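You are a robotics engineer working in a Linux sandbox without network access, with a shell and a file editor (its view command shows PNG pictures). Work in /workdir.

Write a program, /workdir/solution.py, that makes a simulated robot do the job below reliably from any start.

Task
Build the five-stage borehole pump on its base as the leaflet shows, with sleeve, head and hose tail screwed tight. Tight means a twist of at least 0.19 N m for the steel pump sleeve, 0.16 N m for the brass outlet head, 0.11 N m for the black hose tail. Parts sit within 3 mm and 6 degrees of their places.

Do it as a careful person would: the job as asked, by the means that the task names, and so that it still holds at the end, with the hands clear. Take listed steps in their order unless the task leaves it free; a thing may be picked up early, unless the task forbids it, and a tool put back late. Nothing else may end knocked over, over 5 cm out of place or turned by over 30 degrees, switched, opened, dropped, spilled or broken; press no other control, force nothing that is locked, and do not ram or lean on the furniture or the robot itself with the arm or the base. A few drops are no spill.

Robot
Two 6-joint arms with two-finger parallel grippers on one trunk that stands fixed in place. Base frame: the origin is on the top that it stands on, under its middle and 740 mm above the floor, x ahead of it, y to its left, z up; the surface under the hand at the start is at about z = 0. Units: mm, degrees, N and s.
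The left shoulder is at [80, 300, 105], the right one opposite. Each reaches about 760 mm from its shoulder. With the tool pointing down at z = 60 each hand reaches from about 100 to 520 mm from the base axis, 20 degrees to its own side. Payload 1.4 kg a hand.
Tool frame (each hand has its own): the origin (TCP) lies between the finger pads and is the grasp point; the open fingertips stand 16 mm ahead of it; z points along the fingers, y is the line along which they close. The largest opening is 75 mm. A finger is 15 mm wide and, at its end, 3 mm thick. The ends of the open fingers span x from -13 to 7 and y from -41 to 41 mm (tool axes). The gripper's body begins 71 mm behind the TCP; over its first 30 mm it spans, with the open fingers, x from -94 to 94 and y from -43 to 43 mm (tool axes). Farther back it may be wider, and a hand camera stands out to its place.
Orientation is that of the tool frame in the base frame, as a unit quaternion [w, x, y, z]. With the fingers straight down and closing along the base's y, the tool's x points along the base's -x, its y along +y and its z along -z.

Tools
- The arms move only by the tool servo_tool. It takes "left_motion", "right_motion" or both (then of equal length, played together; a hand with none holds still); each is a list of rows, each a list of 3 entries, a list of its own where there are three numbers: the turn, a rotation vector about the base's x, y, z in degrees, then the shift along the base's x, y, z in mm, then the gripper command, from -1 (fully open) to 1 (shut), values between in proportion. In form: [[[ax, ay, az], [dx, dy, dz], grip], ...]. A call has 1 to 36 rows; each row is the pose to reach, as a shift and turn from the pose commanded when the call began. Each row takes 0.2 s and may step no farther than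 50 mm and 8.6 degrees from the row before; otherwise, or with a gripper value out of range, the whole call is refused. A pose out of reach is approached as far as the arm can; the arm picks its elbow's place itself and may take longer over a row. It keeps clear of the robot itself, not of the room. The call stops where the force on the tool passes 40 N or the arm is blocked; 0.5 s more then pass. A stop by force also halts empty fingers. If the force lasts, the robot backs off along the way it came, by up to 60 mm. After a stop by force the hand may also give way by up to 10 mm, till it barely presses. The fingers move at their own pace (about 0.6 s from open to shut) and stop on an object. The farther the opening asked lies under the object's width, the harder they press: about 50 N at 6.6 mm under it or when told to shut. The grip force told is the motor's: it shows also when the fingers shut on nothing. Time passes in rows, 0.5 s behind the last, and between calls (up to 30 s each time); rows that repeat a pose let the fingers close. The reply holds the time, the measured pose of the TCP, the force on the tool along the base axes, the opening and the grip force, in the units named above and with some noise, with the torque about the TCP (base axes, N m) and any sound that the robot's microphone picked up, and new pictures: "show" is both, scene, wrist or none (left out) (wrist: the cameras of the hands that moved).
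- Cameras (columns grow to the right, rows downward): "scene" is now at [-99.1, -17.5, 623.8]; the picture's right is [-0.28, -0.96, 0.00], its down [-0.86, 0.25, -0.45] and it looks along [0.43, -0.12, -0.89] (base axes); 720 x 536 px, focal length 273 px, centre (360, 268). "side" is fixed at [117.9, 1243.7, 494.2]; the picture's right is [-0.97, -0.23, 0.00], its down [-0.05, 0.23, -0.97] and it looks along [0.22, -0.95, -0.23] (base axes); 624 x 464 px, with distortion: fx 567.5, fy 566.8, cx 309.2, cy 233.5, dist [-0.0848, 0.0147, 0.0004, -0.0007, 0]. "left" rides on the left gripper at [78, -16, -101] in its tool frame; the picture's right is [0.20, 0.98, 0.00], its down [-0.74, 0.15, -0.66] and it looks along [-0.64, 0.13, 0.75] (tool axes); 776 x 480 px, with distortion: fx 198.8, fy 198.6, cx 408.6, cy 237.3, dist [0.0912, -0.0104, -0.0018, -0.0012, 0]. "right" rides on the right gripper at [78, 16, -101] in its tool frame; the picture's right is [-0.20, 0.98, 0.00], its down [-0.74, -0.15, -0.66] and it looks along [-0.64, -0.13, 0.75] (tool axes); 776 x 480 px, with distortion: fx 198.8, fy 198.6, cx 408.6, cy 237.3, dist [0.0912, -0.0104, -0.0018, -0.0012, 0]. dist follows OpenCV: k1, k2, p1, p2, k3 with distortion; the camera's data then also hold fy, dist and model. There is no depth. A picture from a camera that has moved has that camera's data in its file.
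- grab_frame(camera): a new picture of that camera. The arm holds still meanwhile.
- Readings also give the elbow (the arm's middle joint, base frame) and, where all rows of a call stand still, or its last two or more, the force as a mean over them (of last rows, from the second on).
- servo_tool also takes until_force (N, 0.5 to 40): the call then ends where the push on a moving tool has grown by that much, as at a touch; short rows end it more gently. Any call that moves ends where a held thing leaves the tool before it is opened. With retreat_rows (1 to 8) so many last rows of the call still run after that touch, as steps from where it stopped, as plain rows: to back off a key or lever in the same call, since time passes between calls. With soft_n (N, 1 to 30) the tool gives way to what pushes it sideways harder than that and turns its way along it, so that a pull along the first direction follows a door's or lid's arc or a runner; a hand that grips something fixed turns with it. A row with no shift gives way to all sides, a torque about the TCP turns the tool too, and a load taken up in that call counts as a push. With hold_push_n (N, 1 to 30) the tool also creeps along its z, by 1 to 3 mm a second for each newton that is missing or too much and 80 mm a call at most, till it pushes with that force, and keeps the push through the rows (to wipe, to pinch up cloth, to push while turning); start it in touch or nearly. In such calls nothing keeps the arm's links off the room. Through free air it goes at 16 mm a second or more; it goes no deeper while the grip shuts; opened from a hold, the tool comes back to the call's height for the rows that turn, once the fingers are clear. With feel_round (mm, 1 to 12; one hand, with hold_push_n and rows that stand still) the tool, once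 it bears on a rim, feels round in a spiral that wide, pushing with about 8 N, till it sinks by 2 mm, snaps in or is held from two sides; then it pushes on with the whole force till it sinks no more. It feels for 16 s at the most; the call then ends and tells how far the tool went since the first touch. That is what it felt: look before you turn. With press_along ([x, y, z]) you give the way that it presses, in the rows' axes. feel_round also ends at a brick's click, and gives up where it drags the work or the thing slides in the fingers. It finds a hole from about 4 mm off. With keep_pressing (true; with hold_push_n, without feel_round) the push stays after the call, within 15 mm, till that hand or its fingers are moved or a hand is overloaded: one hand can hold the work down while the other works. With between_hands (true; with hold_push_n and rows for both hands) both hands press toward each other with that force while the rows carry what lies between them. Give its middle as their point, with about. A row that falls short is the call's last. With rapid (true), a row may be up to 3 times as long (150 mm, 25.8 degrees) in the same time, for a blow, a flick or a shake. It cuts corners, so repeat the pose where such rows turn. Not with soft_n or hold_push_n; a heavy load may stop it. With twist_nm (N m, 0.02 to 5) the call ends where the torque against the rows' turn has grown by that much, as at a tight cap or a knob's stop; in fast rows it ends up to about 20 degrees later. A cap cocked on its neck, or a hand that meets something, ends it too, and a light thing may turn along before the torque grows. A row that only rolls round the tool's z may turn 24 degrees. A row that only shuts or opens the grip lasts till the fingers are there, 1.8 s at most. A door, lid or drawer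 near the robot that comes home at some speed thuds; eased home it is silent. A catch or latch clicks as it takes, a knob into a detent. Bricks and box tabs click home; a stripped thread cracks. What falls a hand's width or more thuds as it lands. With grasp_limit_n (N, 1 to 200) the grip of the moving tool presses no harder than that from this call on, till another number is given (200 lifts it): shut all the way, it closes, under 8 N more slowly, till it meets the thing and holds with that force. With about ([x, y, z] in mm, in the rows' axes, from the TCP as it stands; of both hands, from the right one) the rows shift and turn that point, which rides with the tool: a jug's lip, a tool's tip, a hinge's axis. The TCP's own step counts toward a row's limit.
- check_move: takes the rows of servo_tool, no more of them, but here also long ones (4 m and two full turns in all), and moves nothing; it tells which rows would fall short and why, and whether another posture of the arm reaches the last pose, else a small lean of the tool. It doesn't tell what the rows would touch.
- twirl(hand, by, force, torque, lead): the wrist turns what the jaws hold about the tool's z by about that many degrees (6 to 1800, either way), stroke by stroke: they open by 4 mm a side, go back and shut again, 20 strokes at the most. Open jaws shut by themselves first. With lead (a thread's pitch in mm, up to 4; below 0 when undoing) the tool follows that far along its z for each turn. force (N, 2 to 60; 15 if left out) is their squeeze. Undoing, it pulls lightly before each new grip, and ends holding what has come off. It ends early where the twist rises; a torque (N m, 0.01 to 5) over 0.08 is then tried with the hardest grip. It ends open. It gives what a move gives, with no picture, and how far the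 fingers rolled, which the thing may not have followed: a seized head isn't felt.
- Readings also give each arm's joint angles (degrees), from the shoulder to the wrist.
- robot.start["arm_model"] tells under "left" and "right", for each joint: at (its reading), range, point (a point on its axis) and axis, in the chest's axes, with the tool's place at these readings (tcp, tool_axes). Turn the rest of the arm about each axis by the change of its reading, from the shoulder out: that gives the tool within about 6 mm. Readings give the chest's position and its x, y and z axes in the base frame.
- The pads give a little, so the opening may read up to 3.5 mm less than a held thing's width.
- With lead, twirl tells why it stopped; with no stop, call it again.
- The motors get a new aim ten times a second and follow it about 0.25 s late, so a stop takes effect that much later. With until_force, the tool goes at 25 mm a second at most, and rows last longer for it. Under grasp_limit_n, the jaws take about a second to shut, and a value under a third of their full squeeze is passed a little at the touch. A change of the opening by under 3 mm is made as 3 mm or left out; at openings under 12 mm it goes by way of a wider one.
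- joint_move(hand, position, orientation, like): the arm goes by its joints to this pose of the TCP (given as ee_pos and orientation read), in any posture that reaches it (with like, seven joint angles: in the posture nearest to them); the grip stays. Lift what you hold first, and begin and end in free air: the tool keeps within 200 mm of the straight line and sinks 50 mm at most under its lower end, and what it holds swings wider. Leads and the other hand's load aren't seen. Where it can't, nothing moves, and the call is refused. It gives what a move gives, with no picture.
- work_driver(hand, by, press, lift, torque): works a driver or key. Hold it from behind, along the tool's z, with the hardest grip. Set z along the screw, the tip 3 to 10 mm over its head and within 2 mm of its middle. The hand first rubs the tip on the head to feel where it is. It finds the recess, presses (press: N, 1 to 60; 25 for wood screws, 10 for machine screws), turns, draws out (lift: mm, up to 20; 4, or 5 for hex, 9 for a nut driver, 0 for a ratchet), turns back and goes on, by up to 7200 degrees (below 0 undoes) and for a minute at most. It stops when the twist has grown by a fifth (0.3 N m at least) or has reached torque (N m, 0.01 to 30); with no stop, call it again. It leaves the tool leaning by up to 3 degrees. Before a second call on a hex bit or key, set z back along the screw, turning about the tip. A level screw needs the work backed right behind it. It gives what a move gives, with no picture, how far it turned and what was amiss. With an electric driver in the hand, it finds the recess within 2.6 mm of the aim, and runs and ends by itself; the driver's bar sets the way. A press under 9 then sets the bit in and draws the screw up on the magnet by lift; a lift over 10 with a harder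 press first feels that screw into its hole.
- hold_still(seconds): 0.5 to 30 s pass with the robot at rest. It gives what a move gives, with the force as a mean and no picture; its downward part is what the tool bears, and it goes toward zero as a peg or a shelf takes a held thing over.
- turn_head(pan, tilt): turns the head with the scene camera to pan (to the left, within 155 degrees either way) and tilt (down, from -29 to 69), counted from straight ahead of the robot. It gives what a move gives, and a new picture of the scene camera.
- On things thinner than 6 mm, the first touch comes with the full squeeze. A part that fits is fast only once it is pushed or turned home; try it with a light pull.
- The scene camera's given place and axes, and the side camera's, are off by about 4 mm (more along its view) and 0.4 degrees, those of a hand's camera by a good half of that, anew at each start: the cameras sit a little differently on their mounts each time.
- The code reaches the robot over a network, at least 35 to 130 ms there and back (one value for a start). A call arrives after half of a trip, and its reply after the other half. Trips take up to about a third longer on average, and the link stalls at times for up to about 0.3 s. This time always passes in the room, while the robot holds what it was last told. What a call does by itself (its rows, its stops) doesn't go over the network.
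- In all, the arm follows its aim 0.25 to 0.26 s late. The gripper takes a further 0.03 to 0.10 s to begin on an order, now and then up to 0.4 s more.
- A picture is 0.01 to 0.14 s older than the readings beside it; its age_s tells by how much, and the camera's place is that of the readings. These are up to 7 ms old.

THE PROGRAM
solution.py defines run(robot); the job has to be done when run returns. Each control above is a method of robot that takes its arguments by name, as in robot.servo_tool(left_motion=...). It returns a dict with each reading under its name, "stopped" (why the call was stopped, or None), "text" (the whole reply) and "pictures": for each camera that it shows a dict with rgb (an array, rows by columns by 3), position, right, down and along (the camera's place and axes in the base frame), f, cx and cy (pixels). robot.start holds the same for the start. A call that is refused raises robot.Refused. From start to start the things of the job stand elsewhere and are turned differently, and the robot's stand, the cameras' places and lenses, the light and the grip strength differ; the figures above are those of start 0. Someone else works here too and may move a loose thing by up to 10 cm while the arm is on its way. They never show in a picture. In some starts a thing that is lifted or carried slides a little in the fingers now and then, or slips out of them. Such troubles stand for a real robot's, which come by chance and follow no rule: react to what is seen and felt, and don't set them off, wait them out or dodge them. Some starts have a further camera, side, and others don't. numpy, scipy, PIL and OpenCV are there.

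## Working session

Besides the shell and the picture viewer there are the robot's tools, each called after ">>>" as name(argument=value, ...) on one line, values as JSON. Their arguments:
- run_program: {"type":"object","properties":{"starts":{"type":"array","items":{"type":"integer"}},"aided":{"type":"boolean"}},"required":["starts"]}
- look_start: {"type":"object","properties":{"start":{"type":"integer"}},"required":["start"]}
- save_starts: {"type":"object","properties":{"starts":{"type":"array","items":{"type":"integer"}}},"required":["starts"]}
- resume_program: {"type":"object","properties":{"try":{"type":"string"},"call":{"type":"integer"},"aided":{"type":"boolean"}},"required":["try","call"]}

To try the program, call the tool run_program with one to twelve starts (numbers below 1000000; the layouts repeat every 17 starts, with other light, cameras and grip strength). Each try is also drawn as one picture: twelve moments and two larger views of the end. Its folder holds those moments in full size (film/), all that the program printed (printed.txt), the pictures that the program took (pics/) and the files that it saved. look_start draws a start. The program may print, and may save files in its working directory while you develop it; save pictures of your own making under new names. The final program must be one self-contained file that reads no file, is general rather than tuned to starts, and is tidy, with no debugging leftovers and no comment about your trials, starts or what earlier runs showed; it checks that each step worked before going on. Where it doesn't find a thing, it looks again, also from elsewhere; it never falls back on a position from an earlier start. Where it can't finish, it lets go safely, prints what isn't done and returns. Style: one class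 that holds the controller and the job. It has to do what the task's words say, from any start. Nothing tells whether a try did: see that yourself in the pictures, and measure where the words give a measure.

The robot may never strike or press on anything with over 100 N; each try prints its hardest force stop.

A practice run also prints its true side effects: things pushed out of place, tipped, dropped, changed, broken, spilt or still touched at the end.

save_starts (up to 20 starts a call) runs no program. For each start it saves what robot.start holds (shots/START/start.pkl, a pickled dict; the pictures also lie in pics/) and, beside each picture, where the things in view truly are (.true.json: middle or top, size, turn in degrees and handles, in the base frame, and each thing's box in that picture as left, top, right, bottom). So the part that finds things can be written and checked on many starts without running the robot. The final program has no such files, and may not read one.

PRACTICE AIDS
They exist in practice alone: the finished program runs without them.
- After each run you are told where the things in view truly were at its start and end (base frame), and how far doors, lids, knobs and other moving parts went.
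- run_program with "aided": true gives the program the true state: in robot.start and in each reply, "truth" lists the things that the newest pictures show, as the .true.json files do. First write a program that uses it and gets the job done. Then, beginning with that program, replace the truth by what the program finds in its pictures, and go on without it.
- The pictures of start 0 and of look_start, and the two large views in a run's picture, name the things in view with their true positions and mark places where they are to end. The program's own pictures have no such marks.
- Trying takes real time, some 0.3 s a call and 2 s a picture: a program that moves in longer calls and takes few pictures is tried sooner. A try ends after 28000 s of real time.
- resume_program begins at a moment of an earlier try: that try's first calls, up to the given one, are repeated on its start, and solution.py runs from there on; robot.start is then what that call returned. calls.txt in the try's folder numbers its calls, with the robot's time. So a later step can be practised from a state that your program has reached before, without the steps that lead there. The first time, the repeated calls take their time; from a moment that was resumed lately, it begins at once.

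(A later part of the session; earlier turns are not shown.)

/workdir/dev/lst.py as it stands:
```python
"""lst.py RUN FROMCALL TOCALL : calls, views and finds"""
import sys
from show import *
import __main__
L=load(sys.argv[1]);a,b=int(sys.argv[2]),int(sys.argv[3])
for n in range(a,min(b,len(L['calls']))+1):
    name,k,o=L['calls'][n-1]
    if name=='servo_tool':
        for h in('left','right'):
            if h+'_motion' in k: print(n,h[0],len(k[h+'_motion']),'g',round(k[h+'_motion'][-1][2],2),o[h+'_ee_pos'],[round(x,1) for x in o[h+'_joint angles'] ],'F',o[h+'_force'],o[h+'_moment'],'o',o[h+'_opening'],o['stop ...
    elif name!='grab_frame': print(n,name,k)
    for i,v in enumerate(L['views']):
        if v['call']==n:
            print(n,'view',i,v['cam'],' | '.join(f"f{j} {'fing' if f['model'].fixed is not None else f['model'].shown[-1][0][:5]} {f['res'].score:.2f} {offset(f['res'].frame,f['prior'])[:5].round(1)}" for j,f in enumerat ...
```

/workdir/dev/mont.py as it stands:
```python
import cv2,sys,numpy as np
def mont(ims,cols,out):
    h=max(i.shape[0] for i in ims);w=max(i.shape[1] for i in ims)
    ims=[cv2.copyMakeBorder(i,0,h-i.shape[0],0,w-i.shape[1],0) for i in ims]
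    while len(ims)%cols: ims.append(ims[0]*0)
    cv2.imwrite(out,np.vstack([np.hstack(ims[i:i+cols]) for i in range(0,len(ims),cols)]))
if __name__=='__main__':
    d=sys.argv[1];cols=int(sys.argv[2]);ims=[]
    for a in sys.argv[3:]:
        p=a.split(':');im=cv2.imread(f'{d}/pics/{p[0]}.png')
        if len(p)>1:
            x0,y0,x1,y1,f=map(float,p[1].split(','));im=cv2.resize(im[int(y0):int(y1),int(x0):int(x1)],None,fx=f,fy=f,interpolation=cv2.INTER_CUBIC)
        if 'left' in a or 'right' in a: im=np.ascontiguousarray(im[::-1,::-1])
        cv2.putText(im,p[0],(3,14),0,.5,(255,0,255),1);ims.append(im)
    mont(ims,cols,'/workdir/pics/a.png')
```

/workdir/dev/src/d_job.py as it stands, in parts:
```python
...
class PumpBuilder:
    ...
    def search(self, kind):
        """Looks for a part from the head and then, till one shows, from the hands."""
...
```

```bash
cd /workdir; cat > dev/t80.py <<'EOF'
import re,glob,sys
for f in sorted(glob.glob('/workdir/runs/0[34]*_start*/out.txt')):
    L=open(f).read().splitlines()
    cur=None;rec=[]
    for l in L:
        m=re.search(r'===== (\d+) (\w+)\s*(DOUBT)?\s*(REVERSED)?',l)
        if m:
            if m.group(2)=='head' and not m.group(4): rec.append('|H'+('d' if m.group(3) else ''))
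            if m.group(4): rec.append('REV')
            cur=(int(m.group(1)),m.group(2))
            continue
        if cur is None: continue
        if cur[1]=='head':
            m=re.search(r'enter (\w+) calls (\d+) rim \S+ (\w) \[\s*(\S+)\s+(\S+)\s+(\S+?)\s*\]',l)
            if m: rec.append(f'e{m.group(3)}{m.group(6)}')
            m=re.search(r'(inspect|INSPECT) \[\s*(\S+)\s+(\S+)\s+(\S+)',l)
            if m: rec.append(('i' if m.group(1)=='inspect' else 'I')+m.group(4))
        m=re.search(r'screwed head (\w+) (\S+)',l)
        if m: rec.append('S'+m.group(2)[:4])
    print(f.split('/')[-2],' '.join(rec))
EOF
python3 dev/t80.py
```

```text
030_start343 |H er184.3 i0. S3.02
030_start344 |H er184.7 i0.4 S3.03
030_start346 |H er182.1 i-5.3 I-3.4 REV
030_start347 |H er184.1 i0.1 S3.02
030_start348 |H er181.5 i-4.3 I-4.6 REV |H el184.6 i-0.4 S3.03
030_start349 |H el184.5 i-0.4 S3.04
030_start351 |H er184.4 i-0.1 S3.04
030_start352 |H er184.5 i-4.6 I-5. REV |H er183.8 i0.2 S3.06
030_start353 |H el185.4 i-0.3 S3.02
030_start354 |H er184.5 i-0.3 S3.01
030_start355 |H er181.9 i-4.7 I-5.6 REV |H er181.8 i-0. S3.06
030_start356 |H er181.3 i-5. I-5.2 REV |H er184.4 i0.1 S3.02
031_start346 
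032_start346 
033_start346 REV |H er184.6 i0.5 S3.02
034_start357 |H |Hd I0.2 |H er184.1 i0.1 S3.02
034_start358 |H er184.5 i-0.4 S3.02
034_start359 |H er183.5 i-1.8 S3.04
034_start360 |H er184.1 i0.3 S3.03
034_start362 |H el184.6 i-0.3 S3.02
034_start363 |H er182.5 i0.5 S3.02
034_start365 |H er185.3 i-5.3 I-5.6 REV |H er184. i-0. S3.04
034_start367 |H er180.2 i-4.4 I-4.9 REV
034_start368 |H er181.9 i0. S3.02
034_start370 |H el184.5 i0.5 S3.04
034_start372 |H er184.4 i-5.5 I-0.9 SNone |Hd I1.1 SNone |Hd I1.5 SNone |Hd I-7.3 REV |H er183.9 i0.1 S3.03
034_start373 |H er185.4 i-5. I-4.8 REV |H er184.5 i-0.5 S3.02
035_start367 REV |H el184.6 i0.5 S3.01
036_start376 |H er184.3 i0.5 S3.04
036_start378 |H er184.3 i0.6 S3.06
036_start379 |H el185.2 i-5.1 I-5.1 REV |H er184.6 i0.3 S3.03
036_start381 |H |H |Hd |H |Hd |H |Hd |H |Hd |H |Hd |H |Hd |H
036_start382 |H er184.7 i-1.1 S3.04
036_start383 |H el184.1 i-0.6 S3.04
036_start384 |H er184.5 i-4.4 I-5.3 REV |H el184.5 i0.6 S3.02
036_start386 |H er185.2 i-4.5 I-4.9 REV |H er182.9 i-0.5 S3.02
036_start387 |H el184.2 i-0.6 S3.04
036_start388 |H er183.6 i0.3 S3.04
036_start389 |H er181.4 i-4.7 I-6.1 REV |H er184.4 i0.1 S3.02
036_start390 |H er180.3 i-4.2 I-4.6 REV |H er183.8 i0.4 S3.04
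037_start204 |H el184.4 i0.2 S3.03
037_start205 |H er184.4 i-0.1 S3.06
037_start206 |H er184.3 i0. S3.01
037_start207 |H |Hd |H el184.5 i0.8 S3.01
037_start208 |H er184. i0.1 S3.02
037_start209 |H el184.6 i0.9 S3.02
037_start210 |H er184.5 i-1.1 S3.06
037_start211 |H er183.5 i-1.6 S3.01
037_start212 |H er184.8 i-4. I-5.6 REV |H er181. i-3.7 I-5.4 REV |H er181.8 i0.1 S3.04
037_start213 |H |Hd |H er184.3 i0.1 S3.04
037_start214 |H er180.3 i-1.8 SNone REV |H el185. i-0.3 S3.02
037_start215 |H er183.9 i-0.4 S3.04
038_start206 
039_start209 
040_start398 |H er182.2 i-0.4 S3.02
040_start399 |H er185.7 i-5.5 I-2.6 SNone |H el180.9 i-5.7 I-5.8 REV |H er184.3 i-0.8 S3.02
040_start400 |H el182.3 i-4.3 I-4.3 REV |H er184. i-1.4 S3.04
040_start401 |H er179.1 i-4.7 I-1.2 SNone |H el185.9 i-1. S3.66
040_start402 |H er184.3 i0.5 S3.04
040_start403 |H er179.5 i-4.2 I-4. REV |H er183.7 i-0.2 S3.04
040_start404 |H el184.5 i0. S3.04
040_start405 |H er182.6 i0.4 S3.01
040_start406 |H er184.5 i-4.7 I-5. REV |H er183.5 i-1.1 S3.02
040_start407 |H er185.5 i-4.9 I-5.2 REV |H |Hd I0.1 S3.03
040_start408 |H el184.3 i-0.5 S3.02
040_start409 |H er184.2 i0. S3.01
```

```bash
cd /workdir; cat > dev/t81.py <<'EOF'
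import re,glob,sys,collections
out=collections.defaultdict(list)
for f in sorted(glob.glob('/workdir/runs/0[34]*_start*/out.txt')):
    S=[]
    for l in open(f).read().splitlines():
        m=re.search(r'stroke (\d+) tw (\S+)',l)
        if m: S.append((int(m.group(1)),float(m.group(2))))
        if '=====' in l: S=[]
        m=re.search(r'screwed (\w+) (\w+) (\S+)',l)
        if m:
            k=next((i for i,s in enumerate(S) if s[1]>0),len(S))
            out[m.group(1)].append(f"{f.split('/')[-2][:3]}_{f.split('start')[-1].split('/')[0]} {m.group(2)[0]} {m.group(3)[:4]} free{sum(s[0] for s in S[:k])} "+' '.join(f'{a}/{b:.2f}' for a,b in S[k:]))
for k in sys.argv[1:]:
    print(k)
    for r in out[k]: print('  ',r[:200])
EOF
python3 dev/t81.py head tail
```

```text
head
   030_343 r 3.02 free1000 84/0.74 6/0.51
   030_344 r 3.03 free1000 86/0.54 6/0.65
   030_347 r 3.02 free1000 84/0.70 6/0.68
   030_348 r 3.03 free1000 86/0.81 6/0.42
   030_349 r 3.04 free1000 84/0.65 12/0.78
   030_351 r 3.04 free1000 84/0.63 12/0.69
   030_352 r 3.06 free1000 90/0.89 12/0.76
   030_353 r 3.02 free1000 84/0.75 6/0.65
   030_354 r 3.01 free1000 78/0.49 6/0.74
   030_355 r 3.06 free1000 90/0.71 12/0.61
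   030_356 r 3.02 free1000 84/0.66 6/0.75
   033_346 r 3.02 free1000 84/0.63 6/0.74
   034_357 r 3.02 free1000 84/0.64 6/0.51
   034_358 r 3.02 free1000 84/0.67 6/0.51
   034_359 r 3.04 free1000 86/0.67 12/0.74
   034_360 r 3.03 free1000 86/0.69 6/0.59
   034_362 r 3.02 free1000 84/0.88 6/0.79
   034_363 r 3.02 free1000 78/0.44 12/0.80
   034_365 r 3.04 free1000 86/0.66 12/0.63
   034_368 r 3.02 free1000 84/0.49 6/0.45
   034_370 r 3.04 free1000 84/0.64 12/0.65
   034_372 r None free800 100/0.34 100/0.24 100/0.16 100/0.32 100/0.33 6/0.50 100/0.07 100/0.00 100/0.51 100/0.31 100/0.00
   034_372 r None free800 100/0.42 100/0.24 100/0.35 100/0.23 100/0.28 12/0.69 100/0.20 6/0.42 100/0.28 100/0.17 100/0.34 100/0.18
   034_372 r None free600 100/0.22 100/0.12 100/0.00 100/0.24 6/0.45 100/0.24 100/0.34 100/0.00 100/0.36 100/0.32 100/0.23 100/0.22 100/0.26
   034_372 r 3.03 free1000 86/0.67 6/0.46
   034_373 r 3.02 free1000 84/0.54 6/0.46
   035_367 l 3.01 free1000 78/0.48 6/0.45
   036_376 r 3.04 free1000 84/0.70 12/0.73
   036_378 r 3.06 free1000 96/0.69 6/0.75
   036_379 r 3.03 free1000 86/0.77 6/0.68
   036_382 r 3.04 free1000 84/0.49 12/0.60
   036_383 r 3.04 free1000 84/0.69 12/0.81
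   036_384 l 3.02 free1000 78/0.43 12/0.73
   036_386 r 3.02 free1000 84/0.74 6/0.66
   036_387 r 3.04 free1000 86/0.76 12/0.64
   036_388 r 3.04 free1000 86/0.55 12/0.68
   036_389 r 3.02 free1000 84/0.69 6/0.58
   036_390 r 3.04 free1000 84/0.58 12/0.81
   037_204 r 3.03 free1000 86/0.69 6/0.62
   037_205 r 3.06 free200 100/0.07 100/0.00 100/0.00 100/0.00 100/0.00 100/0.00 100/0.00 100/0.00 90/0.73 12/0.43
   037_206 r 3.01 free1000 78/0.60 6/0.57
   037_207 r 3.01 free1000 78/0.77 6/0.77
   037_208 r 3.02 free1000 84/0.75 6/0.57
   037_209 r 3.02 free1000 84/0.62 6/0.47
   037_210 r 3.06 free1000 90/0.71 12/0.70
   037_211 r 3.01 free1000 78/0.43 6/0.76
   037_212 r 3.04 free1000 84/0.54 12/0.60
   037_213 r 3.04 free1000 84/0.58 12/0.69
   037_214 l None free1000 100/0.07 100/0.11 100/0.24 100/0.09 100/0.00 100/0.26 90/0.45 100/0.18 100/0.14
   037_214 l 3.02 free1000 84/0.72 6/0.53
   037_215 r 3.04 free1000 84/0.74 12/0.83
   040_398 r 3.02 free1000 84/0.71 6/0.67
   040_399 r None free1300 100/0.11 100/0.00 100/0.00 100/0.00 100/0.00 100/0.00
   040_399 r 3.02 free1000 84/0.80 6/0.70
   040_400 r 3.04 free1000 84/0.75 12/0.87
   040_401 l None free700 100/0.32 100/0.29 100/0.12 100/0.00 100/0.19 100/0.16 100/0.40 100/0.40 100/0.00 56/0.51 100/0.29 100/0.35
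   040_401 l 3.66 free600 100/0.12 100/0.00 100/0.49 100/0.31 6/0.68 100/0.33 6/0.51 100/0.12 100/0.46 6/0.70
   040_402 r 3.04 free1000 86/0.71 12/0.68
   040_403 r 3.04 free1000 84/0.55 12/0.89
   040_404 r 3.04 free1000 84/0.73 12/0.85
   040_405 r 3.01 free1000 80/0.53 6/0.76
   040_406 r 3.02 free1000 84/0.70 6/0.42
   040_407 r 3.03 free1000 86/0.70 6/0.60
   040_408 r 3.02 free1000 84/0.70 6/0.70
   040_409 r 3.01 free1000 78/0.75 6/0.55
tail
   030_343 r 3.01 free1000 80/0.57 6/0.58
   030_344 r 3.01 free1000 80/0.43 6/0.41
   030_347 r 3.01 free1000 80/0.39 6/0.44
   030_348 r 3.01 free1000 80/0.56 6/0.86
   030_349 r 3.01 free1000 80/0.49 6/0.71
   030_351 r 3.01 free1000 80/0.39 6/0.62
   030_352 r 3.01 free1000 80/0.59 6/1.04
   030_353 r 3.01 free1000 78/0.58 6/0.62
   030_354 r 3.03 free1000 86/0.46 6/0.51
   030_355 r 3.01 free1000 78/0.48 6/0.49
   030_356 r 3.03 free1000 86/0.51 6/0.64
   033_346 r 3.03 free1000 86/0.47 6/0.64
   034_357 r 3.01 free1000 78/0.60 6/0.53
   034_358 r 3.03 free1000 86/0.51 6/0.46
   034_359 r 3.01 free1000 80/0.44 6/0.44
   034_360 r 3.02 free1000 84/0.47 6/0.52
   034_362 r 3.01 free1000 80/0.55 6/0.68
   034_363 r 3.01 free1000 80/0.83 6/0.93
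   034_365 r 3.03 free1000 86/0.58 6/0.64
   034_368 r 3.01 free1000 78/0.34 6/0.70
   034_370 r 3.01 free1000 80/0.66 6/0.55
   034_372 r 3.01 free1000 80/0.45 6/0.51
   034_373 r 3.01 free1000 78/0.46 6/0.77
   035_367 l 3.01 free1000 78/0.94 6/1.01
   036_376 r 3.01 free1000 80/0.68 6/0.85
   036_378 r 3.01 free1000 80/0.59 6/0.43
   036_379 r 3.03 free1000 86/1.13 6/0.75
   036_382 r 3.01 free1000 80/0.55 6/0.59
   036_383 r 3.01 free1000 80/0.46 6/0.50
   036_384 l 3.01 free1000 78/0.65 6/0.59
   036_386 r 3.01 free1000 80/0.40 6/0.70
   036_387 r 3.01 free1000 80/0.64 6/0.53
   036_388 r 3.04 free1000 92/0.42 6/0.60
   036_389 r 3.01 free1000 80/0.36 6/0.58
   036_390 r 3.01 free1000 80/0.47 6/0.68
   037_204 r 3.01 free1000 80/0.58 6/0.60
   037_205 r 3.01 free1000 80/0.48 6/0.37
   037_206 r 3.01 free1000 80/0.90 6/0.98
   037_207 r 3.01 free1000 78/0.67 6/0.56
   037_208 r 3.01 free1000 80/0.62 6/0.48
   037_209 r 3.01 free1000 80/1.00 6/0.84
   037_210 r 3.01 free1000 80/0.62 6/0.56
   037_211 r 3.01 free1000 80/0.51 6/0.54
   037_212 r 3.03 free1000 86/0.55 6/0.42
   037_213 r 3.01 free1000 80/0.47 6/0.65
   037_214 l 2.99 free1000 72/0.67 6/0.54
   037_215 r 3.01 free1000 78/0.33 6/0.66
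   040_398 r 3.01 free1000 80/0.50 6/0.48
   040_399 r 3.01 free1000 80/0.80 6/0.67
   040_400 r 3.01 free1000 80/0.38 6/0.55
   040_401 l None free1900 
   040_402 r 3.03 free1000 86/0.58 6/0.59
   040_403 r 3.03 free1000 86/0.47 6/0.66
   040_404 r 3.01 free1000 80/0.63 6/0.63
   040_405 r 3.03 free1000 86/0.42 6/0.53
   040_406 r 3.01 free1000 80/0.50 6/0.56
   040_407 r 3.03 free1000 86/0.54 6/0.66
   040_408 r 3.01 free1000 80/0.45 6/0.60
   040_409 r 3.01 free1000 80/0.97 6/1.21
```

```bash
cd /workdir/dev; cat show.py | head -60; python3 lst.py 040_start401 598 610 | cut -c1-200; python3 lst.py 040_start401 959 964 | cut -c1-200
```

```text
"""show.py RUN COLS SIZE item...   item: fN (find N overlay), vN[:span[:z]] (view N round the pump), wN (whole view)"""
import sys,pickle,glob,numpy as np,cv2
from sol import *
from mont import mont
np.set_printoptions(precision=2,suppress=True,linewidth=200)
def load(run): return pickle.load(open(glob.glob(f'/workdir/runs/{run}*/log.pkl')[0] if not glob.glob(f'/workdir/runs/{run}/log.pkl') else f'/workdir/runs/{run}/log.pkl','rb'))
def view_of(L,n,f=None):
    d=L['views'][n];e=f or d
    return SimpleNamespace(rgb=cv2.imdecode(d['png'],1).astype(np.float32),frame=e['frame'].copy(),hidden=cv2.imdecode(e['hidden'],0),tones=None,field=None,focal=d['focal'],centre=d['centre'],dist=d['dist'])
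def zoom(view,centre,span,size,pts=(),text='',mask=False):
    C=view.frame[:3,3];a=unit(np.array(centre)-C);r=unit(np.cross(a,UP));d=np.cross(a,r);D=norm(centre-C)
    g=(np.arange(size)-size/2)*span/size;px=project(view,centre+g[None,:,None]*r+g[:,None,None]*d)
    im=np.clip(255*(np.clip(sample(view.rgb,px),0,255)/255)**.8,0,255).astype(np.uint8)[...,::-1].copy()
    if mask: im[cv2.Canny((sample(view.hidden.astype(np.float32),px)>.5).astype(np.uint8)*255,50,100)>0]=(255,200,0)
    for k,p in enumerate(pts):
        q=p-C;z=q@a
        for u,v in zip(q@r/z*D*size/span+size/2,q@d/z*D*size/span+size/2): cv2.circle(im,(int(u*16),int(v*16)),14,[(0,255,0),(255,0,255),(255,255,0)][k%3],-1,cv2.LINE_AA,4)
    cv2.putText(im,text,(3,14),0,.5,(0,255,255),1)
    return im
def draw(L,it,size):
    p=it[1:].split(':');n=int(p[0])
    if it[0]=='f':
        f=L['finds'][n];v=view_of(L,f['view'],f);F=f['res'].frame;P=in_picture(v,edges(f['model'],v,F),F)[0]
        A=apply(F,edges(f['model'],v,F)[:,:3]);c=(A.min(0)+A.max(0))/2
        return zoom(v,c,float(p[1]) if len(p)>1 else max(np.ptp(A,axis=0).max()*1.35,60),size,[P],f"{it} v{f['view']} {f['res'].score:.2f}",True)
    v=view_of(L,n);d=L['views'][n]
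    if it[0]=='w':
        im=v.rgb[...,::-1].astype(np.uint8);im=im if d['cam']=='scene' else im[::-1,::-1]
        return cv2.resize(im,None,fx=size/480,fy=size/480)
    top=max(z+height(k) for k,z in d['built'])
    return zoom(v,d['base'][:3,3]+UP*(float(p[2]) if len(p)>2 else top),float(p[1]) if len(p)>1 else 90,size,(),it+' '+d['cam'])
if __name__=='__main__':
    L=load(sys.argv[1]);mont([draw(L,it,int(sys.argv[3])) for it in sys.argv[4:]],int(sys.argv[2]),'/workdir/pics/a.png')
598 view 194 left f348 head 0.44 [ 0.8 -2.8 -1.  -3.4  0.3] | f349 sleev 0.68 [-1.3 -0.  -0.   0.1 -0.1]
599 r 3 g -1.0 [360.1, 76.2, 224.7] [50.1, 15.9, 0.0, 73.5, 44.0, 88.2, 7.6] F [-0.6, -1.1, -1.6] [0.01, -0.04, 0.0] o 74.9 
600 r 10 g -1.0 [313.7, 21.2, 233.3] [50.1, 0.9, 0.0, 88.4, 45.2, 88.1, 7.5] F [1.2, 1.2, 1.2] [0.03, 0.0, 0.02] o 74.9 
601 view 195 right f350 head 0.71 [-0.4 -1.9 -2.9 -0.7  1.3] | f351 sleev 0.80 [ 2.   0.2  0.7  0.1 -0.2]
602 view 196 left f352 head 0.57 [-0.9 -0.7 -5.8  0.1  0.2] | f353 head 0.51 [-0.6 -1.1 -6.  -0.6 -0. ] | f354 sleev 0.69 [-1.5  0.2 -0.7  0.1 -0. ]
603 l 9 g -1.0 [262.1, 356.2, 357.3] [-16.4, -45.2, 0.0, 100.2, 54.9, 88.9, -0.1] F [0.2, 0.4, -1.6] [0.06, -0.02, 0.01] o 74.5 
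604 r 15 g -1.0 [263.2, -357.5, 356.0] [-16.1, -44.6, 0.0, 99.9, 55.3, 89.6, -0.5] F [1.1, 0.7, 1.0] [-0.01, -0.05, -0.02] o 74.9 
605 l 12 g -1.0 [286.7, 153.1, 235.1] [32.5, -16.3, 0.0, 96.1, 67.3, 89.4, 0.4] F [-0.2, 1.3, -0.9] [-0.02, -0.01, -0.01] o 74.5 
606 r 13 g -1.0 [260.3, -38.9, 252.2] [50.4, -9.1, 0.0, 89.7, 60.0, 87.9, 8.2] F [-1.6, -1.0, -1.4] [0.01, -0.03, -0.02] o 74.9 
607 view 197 left f355 head 0.67 [ 0.2  0.5 -4.8  0.   1.5] | f356 head 0.59 [ 0.5  0.6 -4.7  0.2  1.7] | f357 sleev 0.61 [-1.   1.2 -6.4 -0.1  0.4]
608 view 198 right f358 head 0.77 [-0.2 -2.1 -4.2 -0.2  1.8] | f359 sleev 0.81 [ 2.7  0.3 -0.6  0.  -0.1]
609 l 12 g -1.0 [261.6, 356.0, 356.3] [-14.5, -45.2, 0.0, 100.1, 55.3, 91.3, -0.1] F [0.5, -1.0, 2.6] [-0.03, 0.08, 0.01] o 74.5 
610 r 14 g -1.0 [262.0, -356.9, 355.5] [-15.6, -45.1, 0.0, 100.3, 55.2, 90.0, -0.2] F [-0.2, 0.3, 0.9] [-0.01, 0.0, 0.04] o 74.9 
959 view 213 right f380 head 0.61 [ 3.6  0.5 -1.   1.9 -0.6] | f381 sleev 0.83 [ 3.2 -0.8 -1.   0.1 -0.2]
960 l 3 g -1.0 [376.7, 93.7, 206.9] [33.2, -4.0, 0.0, 97.2, 44.7, 90.6, 1.0] F [0.4, 0.1, 0.1] [0.0, 0.02, -0.04] o 74.9 
961 l 10 g -1.0 [318.5, 136.2, 217.8] [32.3, -18.2, 0.0, 105.6, 51.1, 90.0, 0.3] F [0.1, -0.5, 0.6] [-0.04, -0.03, 0.0] o 74.9 
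962 view 214 left f382 head 0.63 [ 0.8  2.8 -4.3  0.7 -0. ] | f383 head 0.56 [ 0.8  2.5 -4.3  0.8 -0.1] | f384 sleev 0.59 [ 1.   2.2 -3.5  0.1  0.2]
963 view 215 right f385 head 0.63 [ 0.8 -4.1 -5.  -0.2  1.5] | f386 head 0.55 [ 1.5 -3.8 -5.  -0.7  1.5] | f387 sleev 0.84 [ 3.6 -0.8 -0.   0.1  0. ]
964 l 11 g -1.0 [262.2, 359.7, 357.6] [-16.6, -44.7, 0.0, 99.7, 55.3, 89.7, -0.2] F [0.3, -0.9, -1.0] [0.01, -0.01, 0.06] o 74.9 
```

```bash
cd /workdir/dev; python3 show.py 040_start401 4 400 f355:150 f357:200 f358:150 f359:200 f382:150 f384:200 f385:150 f387:200
```

```text
(no output)
```

View /workdir/pics/a.png

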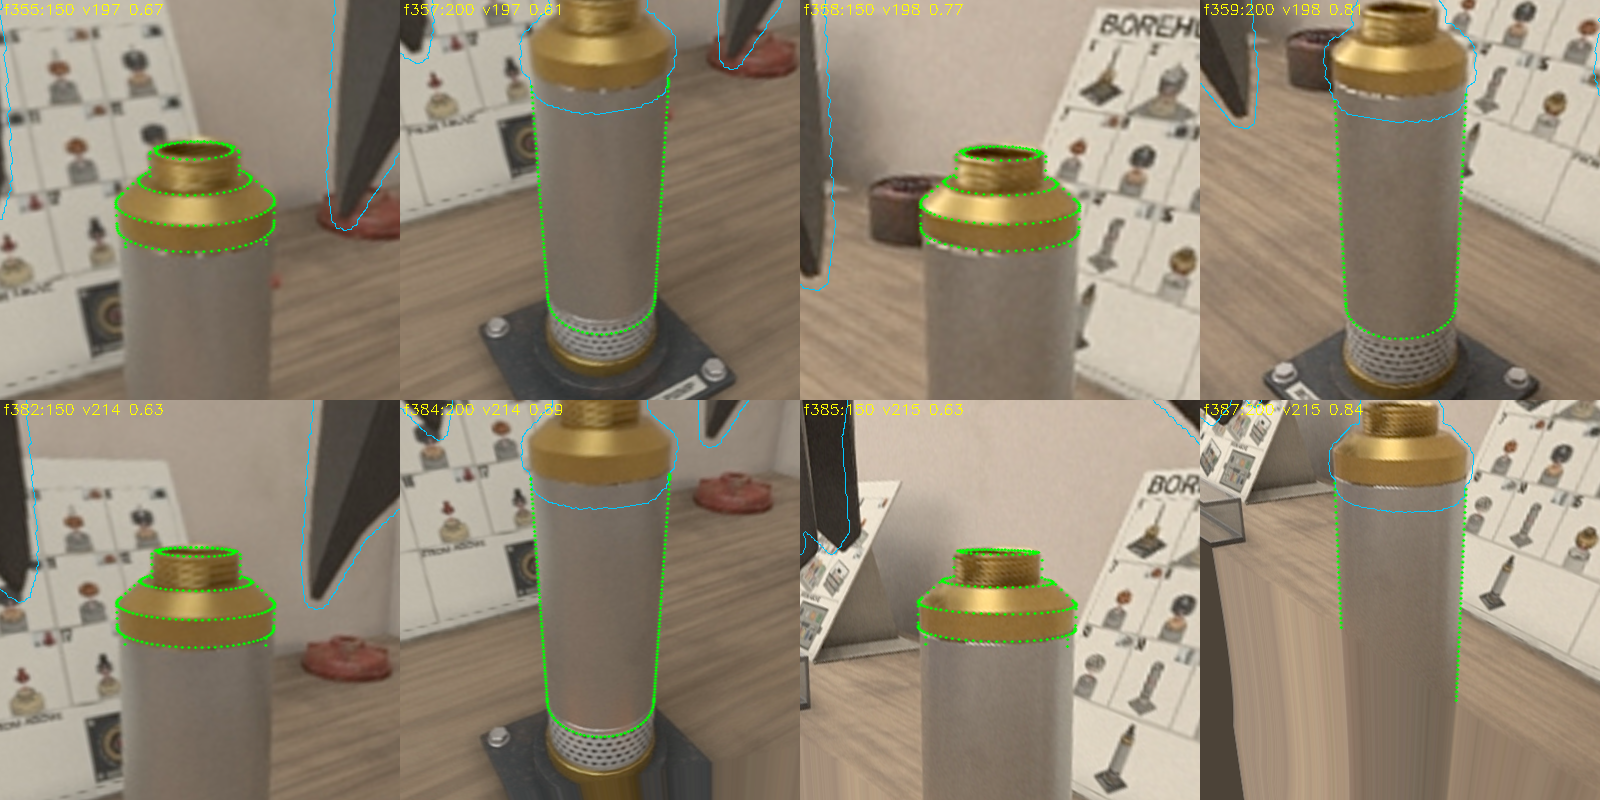

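```bash
cd /workdir/dev; cat src/b_vision.py; cat t65.py | head -50
```

```text
# ---------------------------------------------------------------- pictures


def make_view(picture, frame=None):
    if frame is None:
        axes = np.array([picture["right"], picture["down"], picture["along"]], float).T
        frame = pose(picture["position"], Rotation.from_matrix(axes).as_matrix())
    rgb = np.asarray(picture["rgb"], np.float32)
    dist = picture.get("dist")
    return SimpleNamespace(rgb=rgb, frame=frame, hidden=np.zeros(rgb.shape[:2], np.uint8), tones=None, field=None,
                           focal=np.array([picture["f"], picture.get("fy") or picture["f"]]),
                           centre=np.array([picture["cx"], picture["cy"]]),
                           dist=np.zeros(5) if dist is None else np.array(dist, float))


def project(view, points):
    local = (np.asarray(points, float) - view.frame[:3, 3]) @ view.frame[:3, :3]
    depth = np.maximum(local[..., 2], 1.0)
    x, y = local[..., 0] / depth, local[..., 1] / depth
    k1, k2, p1, p2, k3 = view.dist
    r2 = np.minimum(x * x + y * y, 6.0)
    gain = 1 + r2 * (k1 + r2 * (k2 + r2 * k3)) + np.clip(2 * (p1 * y + p2 * x), -0.05, 0.05)
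    return np.stack([x * gain + p2 * r2, y * gain + p1 * r2], -1) * view.focal + view.centre


def rays(view, pixels):
    matrix = np.array([[view.focal[0], 0, view.centre[0]], [0, view.focal[1], view.centre[1]], [0, 0, 1]])
    flat = cv2.undistortPointsIter(np.asarray(pixels, float).reshape(-1, 1, 2), matrix, view.dist, None, None,
                                   (cv2.TERM_CRITERIA_COUNT, 20, 0))[:, 0]
    return (np.c_[flat, np.ones(len(flat))] @ view.frame[:3, :3].T).reshape(np.shape(pixels)[:-1] + (3,))


def on_level(view, pixels, level):
    ray = rays(view, pixels)
    return view.frame[:3, 3] + ray * (level - view.frame[2, 3]) / np.minimum(ray[..., 2:], -1e-3)


def sample(image, pixels):
    flat = np.asarray(pixels, np.float32).reshape(len(pixels), -1, 2)
    values = cv2.remap(image, flat, None, cv2.INTER_CUBIC, borderMode=cv2.BORDER_REPLICATE)
    return values.reshape(np.shape(pixels)[:-1] + image.shape[2:])


def cut(image, corner, size):
    """A window of the image, black where it overhangs."""
    shift = np.array([[1.0, 0, -corner[0]], [0, 1, -corner[1]]])
    return cv2.warpAffine(image, shift, tuple(map(int, size)), flags=cv2.INTER_NEAREST)


def visible(view, pixels):
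    rows, columns = view.hidden.shape
    cells = np.clip(np.round(pixels).astype(int), 0, [columns - 1, rows - 1])
    inside = (pixels > 4).all(-1) & (pixels < [columns - 5, rows - 5]).all(-1)
    return inside & (view.hidden[cells[..., 1], cells[..., 0]] == 0)


def paint(mask, view, points, margin=0, corner=(0, 0), value=1):
    """Fills the picture of the points' convex hull, and margin pixels round it."""
    points = points[apply(inv(view.frame), points)[:, 2] > 5]
    if len(points) > 2:
        hull = cv2.convexHull(np.round(np.clip(project(view, points) - corner, -9999, 9999)).astype(np.int32))
        cv2.fillConvexPoly(mask, hull, value)
        if margin:
            cv2.polylines(mask, [hull], True, value, 2 * margin)


def paint_part(mask, view, kind, frame, margin=0, corner=(0, 0), value=1):
    rings = rims(kind, frame)
    for pair in zip(rings, rings[1:]):
        paint(mask, view, np.vstack(pair), margin, corner, value)


def tones(view):
    """Brightness, redness and yellowness of each pixel, as log ratios to the bench's wood."""
    if view.tones is None:
        log = np.log(view.rgb + 8)
        raw = np.dstack([log.mean(2), log[..., 0] - log[..., 1], log[..., 1] - log[..., 2]])
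        pixels = project(view, np.mgrid[100:600:10, -560:500:10, 0:1].reshape(3, -1).T)
        pixels = pixels[visible(view, pixels)]
        seen = sample(raw, pixels) if len(pixels) > 50 else raw[view.hidden == 0][::80]
        wood = np.array([4.8, 0.19, 0.2])
        for band in (0.09, 0.06, 0.04):
            like = (abs(seen - wood)[:, 1:] < band).all(1)
            wood = np.median(seen[like], 0) if like.sum() > 10 else wood
        view.tones = raw - wood.astype(np.float32)
    return view.tones


def coloured(view, kind):
    low, high = np.array(COLOURS[kind][:2], np.float32)
    beyond = np.maximum(np.maximum(low - tones(view), tones(view) - high), 0) / np.float32([0.1, 0.02, 0.02])
    return np.exp(-(beyond ** 2).sum(2))


def own_colour(view, kind):
    return coloured(view, kind) * (view.hidden == 0) * (1 - 0.7 * coloured(view, "wood"))


def likeness(view, kind, frame):
    """How much of the part's colour shows within its outline, 1 being the usual share."""
    inside = np.zeros_like(view.hidden)
    paint_part(inside, view, kind, frame)
    inside = inside > view.hidden
    colour = "diffuser, close up" if kind == "diffuser" else kind
    return own_colour(view, colour)[inside].sum() / max(inside.sum(), 1) / COLOURS[colour][2]


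def direction_code(double):
    fourfold = double ** 2
    return np.stack([double.real, double.imag, fourfold.real, fourfold.imag], -1).astype(np.float32) / 2 ** 0.5


def edge_field(view):
    """The picture's thin edges, each with its direction coded in four channels."""
    if view.field is None:
        image = cv2.GaussianBlur(tones(view) * np.float32([1, 1.5, 1.5]), (0, 0), 0.6)
        dx, dy = (cv2.Scharr(image, -1, *order, scale=1 / 32) for order in ((1, 0), (0, 1)))
        double = (dx * dx - dy * dy).sum(2) + 2j * (dx * dy).sum(2)
        power = abs(double) + 1e-9
        rows, columns = np.indices(power.shape, np.float32)
        across = np.sqrt(double / power).astype(np.complex64)
        beside = np.maximum(*(cv2.remap(power, columns + step.real, rows + step.imag, cv2.INTER_LINEAR)
                              for step in (across, -across)))
        strength = power / (power + 0.035 ** 2) * np.minimum(power / (beside + 1e-9), 1) ** 2 * (view.hidden == 0)
        view.field = cv2.GaussianBlur(direction_code(double / power) * strength[..., None], (0, 0), 0.6)
    return view.field


# ---------------------------------------------------------------- fitting models to pictures


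def in_picture(view, rows, frame):
    """Of the edge points that the view shows: places, pixels and normals."""
    points = apply(frame, rows[:, :3])
    pixels = project(view, points)
    along = unit(project(view, points + 0.05 * rows[:, 3:] @ frame[:3, :3].T) - pixels)
    shown = visible(view, pixels)
    return points[shown], pixels[shown], along[shown][:, ::-1] * [1, -1]


def nearest_edges(view, pixels, normals, reach):
    """How far along each normal the best colour edge lies, and how clear it is (0 to 1)."""
    offsets = np.arange(-np.ceil(reach) - 1, np.ceil(reach) + 1.1, 0.5)
    along = normals[:, ::-1] * [1, -1]
    spots = (pixels[:, None, None] + offsets[:, None, None] * normals[:, None, None]
             + np.array([-1, 0, 1])[:, None] * along[:, None, None])
    colours = sample(view.rgb, spots).mean(2)
    change = colours[:, 2:] - colours[:, :-2]
    grey = change.mean(2, keepdims=True)
    slope = np.sqrt(grey[..., 0] ** 2 + 2 * ((change - grey) ** 2).sum(2))
    left, mid, right = slope[:, :-2], slope[:, 1:-1], slope[:, 2:]
    place = offsets[2:-2] + 0.25 * np.clip((right - left) / np.maximum(2 * mid - left - right, 1e-6), -1, 1)
    clear = mid ** 2 / (mid ** 2 + 6.0 ** 2) * ((mid >= left) & (mid > right))
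    best = np.argmax(clear * mid ** 0.3 * np.exp(-(place / reach) ** 2), 1)
    index = np.arange(len(pixels))
    return place[index, best], clear[index, best]


def fit(view, model, frame, prior, slack, reaches=(2.5, 2, 1.5, 1.5)):
    """Moves a model's frame till its edges lie on the picture's. slack: its likely offset from prior, per axis."""
    stiff = np.diag(1 / np.array(slack, float) ** 2)
    for k, reach in enumerate(reaches):
        if k % 2 == 0:
            rows = edges(model, view, frame)
        points, pixels, normals = in_picture(view, rows, frame)
        if len(points) < 8:
            return SimpleNamespace(frame=prior, score=0.0, weight=stiff, loose=np.eye(6))
        gap, clear = nearest_edges(view, pixels, normals, reach)
        pull = ((project(view, points + 0.01 * np.eye(3)[:, None]) - pixels) * normals).sum(2).T / 0.01
        slopes = np.c_[pull, np.radians(np.cross(points - frame[:3, 3], pull))]
        drift, step = offset(frame, prior), np.zeros(6)
        for width in (1.0, 0.7, 0.5, 0.5):
            trust = 2 * clear / (1 + ((gap - slopes @ step) / (width * reach)) ** 2) ** 2
            weight = slopes.T @ (trust[:, None] * slopes) + stiff
            step = np.linalg.solve(weight, slopes.T @ (trust * gap) - stiff @ drift)
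        frame = nudged(frame, step)
    score = np.sum(clear * np.exp(-((gap - slopes @ step) / 0.8) ** 2)) / max(len(gap), min(0.3 * len(rows), 60))
    loose = np.linalg.cholesky(inv(slopes.T @ slopes / len(gap) + 2 * stiff))
    return SimpleNamespace(frame=frame, score=score, weight=weight, loose=loose)


def match_map(view, model, frame, reach):
    """How well the model's edges match for each shift in the picture, up to reach pixels."""
    rows = edges(model, view, frame)
    _, pixels, normals = in_picture(view, rows, frame)
    if len(pixels) < 8:
        return np.zeros((2 * reach + 1, 2 * reach + 1), np.float32)
    cells = np.round(pixels).astype(int)
    corner, size = cells.min(0), np.ptp(cells, axis=0) + 1
    stencil = np.zeros((size[1], size[0], 4), np.float32)
    np.add.at(stencil, tuple((cells - corner).T[::-1]), direction_code((normals @ [1, 1j]) ** 2))
    window = cut(edge_field(view), corner - reach, size + 2 * reach)
    return cv2.matchTemplate(window, stencil, cv2.TM_CCORR) / max(len(pixels), 0.6 * len(rows))


def peaks(scores, count):
    """The highest scores of a map that lie a few pixels apart, each with its place."""
    for _ in range(count):
        _, score, _, place = cv2.minMaxLoc(scores)
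        yield score, np.array(place)
        cv2.circle(scores, place, 5, -1, -1)


def find(view, model, prior, slack, turns=(np.zeros(3),), tries=4):
    """Searches round the prior frame for a model and fits the best matches."""
    anchor = edges(model, view, prior)[:, :3].mean(0)
    eye, sight = view.frame[:3, 3], apply(prior, anchor) - view.frame[:3, 3]
    far, spread = norm(sight), 2.5 * max(slack[:3])
    reach = int(spread / far * view.focal[0] * 1.2) + 2
    depths = 0 if slack[2] < 1 else min(int(spread / far / 0.025), 5)
    trials = []
    for turn, depth in product(turns, np.arange(-depths, depths + 1) * 0.025):
        trial = pose(sight * depth) @ nudged(prior, np.r_[0, 0, 0, turn])
        spot = apply(trial, anchor)
        for score, place in peaks(match_map(view, model, trial, reach), 3):
            ray = unit(rays(view, project(view, spot) + place - reach))
            length = (spot - eye)[2] / ray[2] if slack[2] < 1 else norm(spot - eye)
            trials.append((score, place, pose(eye + ray * length - spot) @ trial))
    trials.sort(key=lambda trial: -trial[0])
    starts = trials[:3]
    for trial in trials:
        if len(starts) < 7 and all(norm(trial[1] - place) > 5 for _, place, _ in starts):
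            starts.append(trial)

    def merit(found):
        return found.score - 0.004 * np.sum((offset(found.frame, prior) / slack) ** 2)

    best = max((fit(view, model, frame, prior, slack) for *_, frame in starts + [(prior,)]), key=merit)
    chance = np.random.default_rng(0)
    for _ in range(tries):  # parallel edges can trap a fit, so start again a few pixels off
        start = nudged(best.frame, best.loose @ chance.normal(size=6) * chance.uniform(0.5, 1.3))
        best = max(best, fit(view, model, start, prior, slack, (4, 3, 2, 1.5, 1.5)), key=merit)
    return best


def find_base(view):
    """The pump's base in a scene picture, or None."""
    brass = cv2.blur(coloured(view, "head"), (7, 7)) > 0.5
    _, _, stats, centres = cv2.connectedComponentsWithStats(brass.astype(np.uint8))
    spots = [on_level(view, centre, 55) * [1, 1, 0] for centre in centres[1:][stats[1:, 4] > 40]]
    yaws = UP * np.arange(-20, 21, 5)[:, None]
    found = [find(view, shape(BARE_BASE), pose(spot), [12, 12, 0.1, 0.1, 0.1, 10], yaws)
             for spot in spots if 150 < spot[0] < 560 and abs(spot[1]) < 450]
    best = max(found, key=lambda result: result.score, default=None)
    return best.frame if best and best.score > 0.4 else None


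def bare_wood(view):
    """Where the picture shows the bench's top, without specks of like colour elsewhere."""
    wood = (cv2.blur(coloured(view, "wood"), (3, 3)) > 0.4) & (view.hidden == 0)
    _, labels, stats, _ = cv2.connectedComponentsWithStats(wood.astype(np.uint8))
    return wood & (stats[labels, 4] > 400)


def find_furniture(view):
    """A mask of the big things round the bench in a scene picture, and posts along their fronts.

    The posts are stepped, as the one such thing within reach is the leaflet's stand, which leans back.
    """
    size = int(0.135 * view.focal[0]) | 1
    other = ~bare_wood(view) & (view.hidden == 0)
    big = cv2.morphologyEx(other.astype(np.uint8), cv2.MORPH_OPEN, np.ones((size, 2 * size + 1), np.uint8))
    feet = cv2.morphologyEx(np.uint8(big[:-1] > big[1:]), cv2.MORPH_OPEN, np.ones((1, 3), np.uint8))
    rows, columns = np.nonzero(feet & (np.arange(big.shape[1]) % 4 == 0))
    fronts = on_level(view, np.c_[columns, rows], 0) if len(rows) else np.zeros((0, 3))
    return big, [(x + back, y, 13, 2.5 * (back + 13)) for x, y, _ in fronts for back in range(13, 110, 22)
                 if 250 < x < 830 - back and abs(y) < 750]


def colour_map(view, kind, colour, clutter, frame, reach):
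    """The part's colour inside its outline less the clutter round it, for each shift."""
    pixels = np.clip(project(view, rims(kind, frame).reshape(-1, 3)), -100, 900)
    corner, size = pixels.min(0).astype(int) - 8, np.ptp(pixels, axis=0).astype(int) + 18
    inside = np.zeros(size[::-1], np.uint8)
    paint_part(inside, view, kind, frame, corner=corner)
    rim = cv2.dilate(inside, np.ones((13, 13), np.uint8)) - cv2.dilate(inside, np.ones((5, 5), np.uint8))
    within, around = (cv2.matchTemplate(cut(image, corner - reach, size + 2 * reach),
                                        np.float32(mask / max(mask.sum(), 1)), cv2.TM_CCORR)
                      for image, mask in ((colour, inside), (clutter, rim)))
    return np.minimum(within / COLOURS[kind][2], 1) - 1.5 * np.maximum(around - 0.25, 0)


def spot_parts(view, kind, region, clutter, any_way_up):
    """Likely parts of this kind on the bench, within a region of the picture."""
    colour = own_colour(view, kind)
    size = int(1.2 * radius(kind) * view.focal[0] / view.frame[2, 3]) | 1
    share = cv2.blur(colour, (size, size)) * region * (cv2.blur(clutter, (4 * size + 1,) * 2) < 0.75)
    found = []
    for _ in range(20):
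        _, most, _, pixel = cv2.minMaxLoc(share)
        if most < 0.33 * COLOURS[kind][2]:
            break
        cv2.circle(share, pixel, size + 1, 0, -1)
        reach, trials = int(size * max(1, height(kind) / radius(kind) / 2)) + 2, []
        for lie in lies(kind) if any_way_up else [(0, 0)]:
            level = middle(kind, resting(kind, (0, 0), *lie))[2]
            frame = resting(kind, on_level(view, pixel, level), *lie)
            scores = colour_map(view, kind, colour, clutter, frame, reach)
            scores += 1.5 * match_map(view, lone(kind), frame, reach)
            _, score, _, place = cv2.minMaxLoc(scores)
            frame = resting(kind, on_level(view, np.add(pixel, place) - reach, level), *lie)
            trials.append(SimpleNamespace(kind=kind, frame=frame, score=score))
        found.append(max(trials, key=lambda trial: trial.score))
        paint_part(share, view, kind, found[-1].frame, value=0)
    return found


def find_part(view, kind, frame, slack, turns=(np.zeros(3),)):
    """Searches round a frame for a part, turning it about its middle."""
    centre = pose(UP * height(kind) / 2)
    found = find(view, shape([(kind, -centre[2, 3])]), frame @ centre, slack, turns)
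    return SimpleNamespace(kind=kind, frame=found.frame @ inv(centre), score=found.score)

"""replay inspect calls: t65.py RUN..."""
from show import *
import sol,time
from t43 import st
for run in sys.argv[1:]:
    L=load(run);s=st(sorted(glob.glob(f'../runs/{run}/state_*'),key=lambda f:int(f.split('_')[-2]))[1])
    I=[f for f in L['finds'] if list(f['slack'])==[3,3,4,2,2,0.01]];G=[]
    for f in I:
        if G and G[-1][-1]['view']==f['view']-1 and L['views'][f['view']]['call']==L['views'][f['view']-1]['call']+1: G[-1].append(f)
        else: G.append([f])
    out=[]
    for g in G:
        kind=g[0]['model'].shown[0][0];rest=g[0]['prior'][2,3];s.built=L['views'][g[0]['view']]['built'];V=[view_of(L,f['view']) for f in g]
        s.look=lambda e:V[e];t=time.process_time()
        r=PumpBuilder.inspect(s,kind,rest,list(range(len(V))))
        ok=s.sits(r,rest);o=r and offset(r.frame,s.base@pose(UP*rest))
        tag=f"{kind[:3]}{[round(float(f['res'].score),2) for f in g]}"
        if not ok or r.score<3: print(run,g[0]['view'],tag,ok,o is not None and o.round(1),r and round(r.score,2),flush=True)
        else: out.append((kind,max(f['res'].score for f in g),min(f['res'].score for f in g),norm(o[:2]),time.process_time()-t))
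    pickle.dump(out,open(f'/tmp/t65_{run}.pkl','wb'))
```

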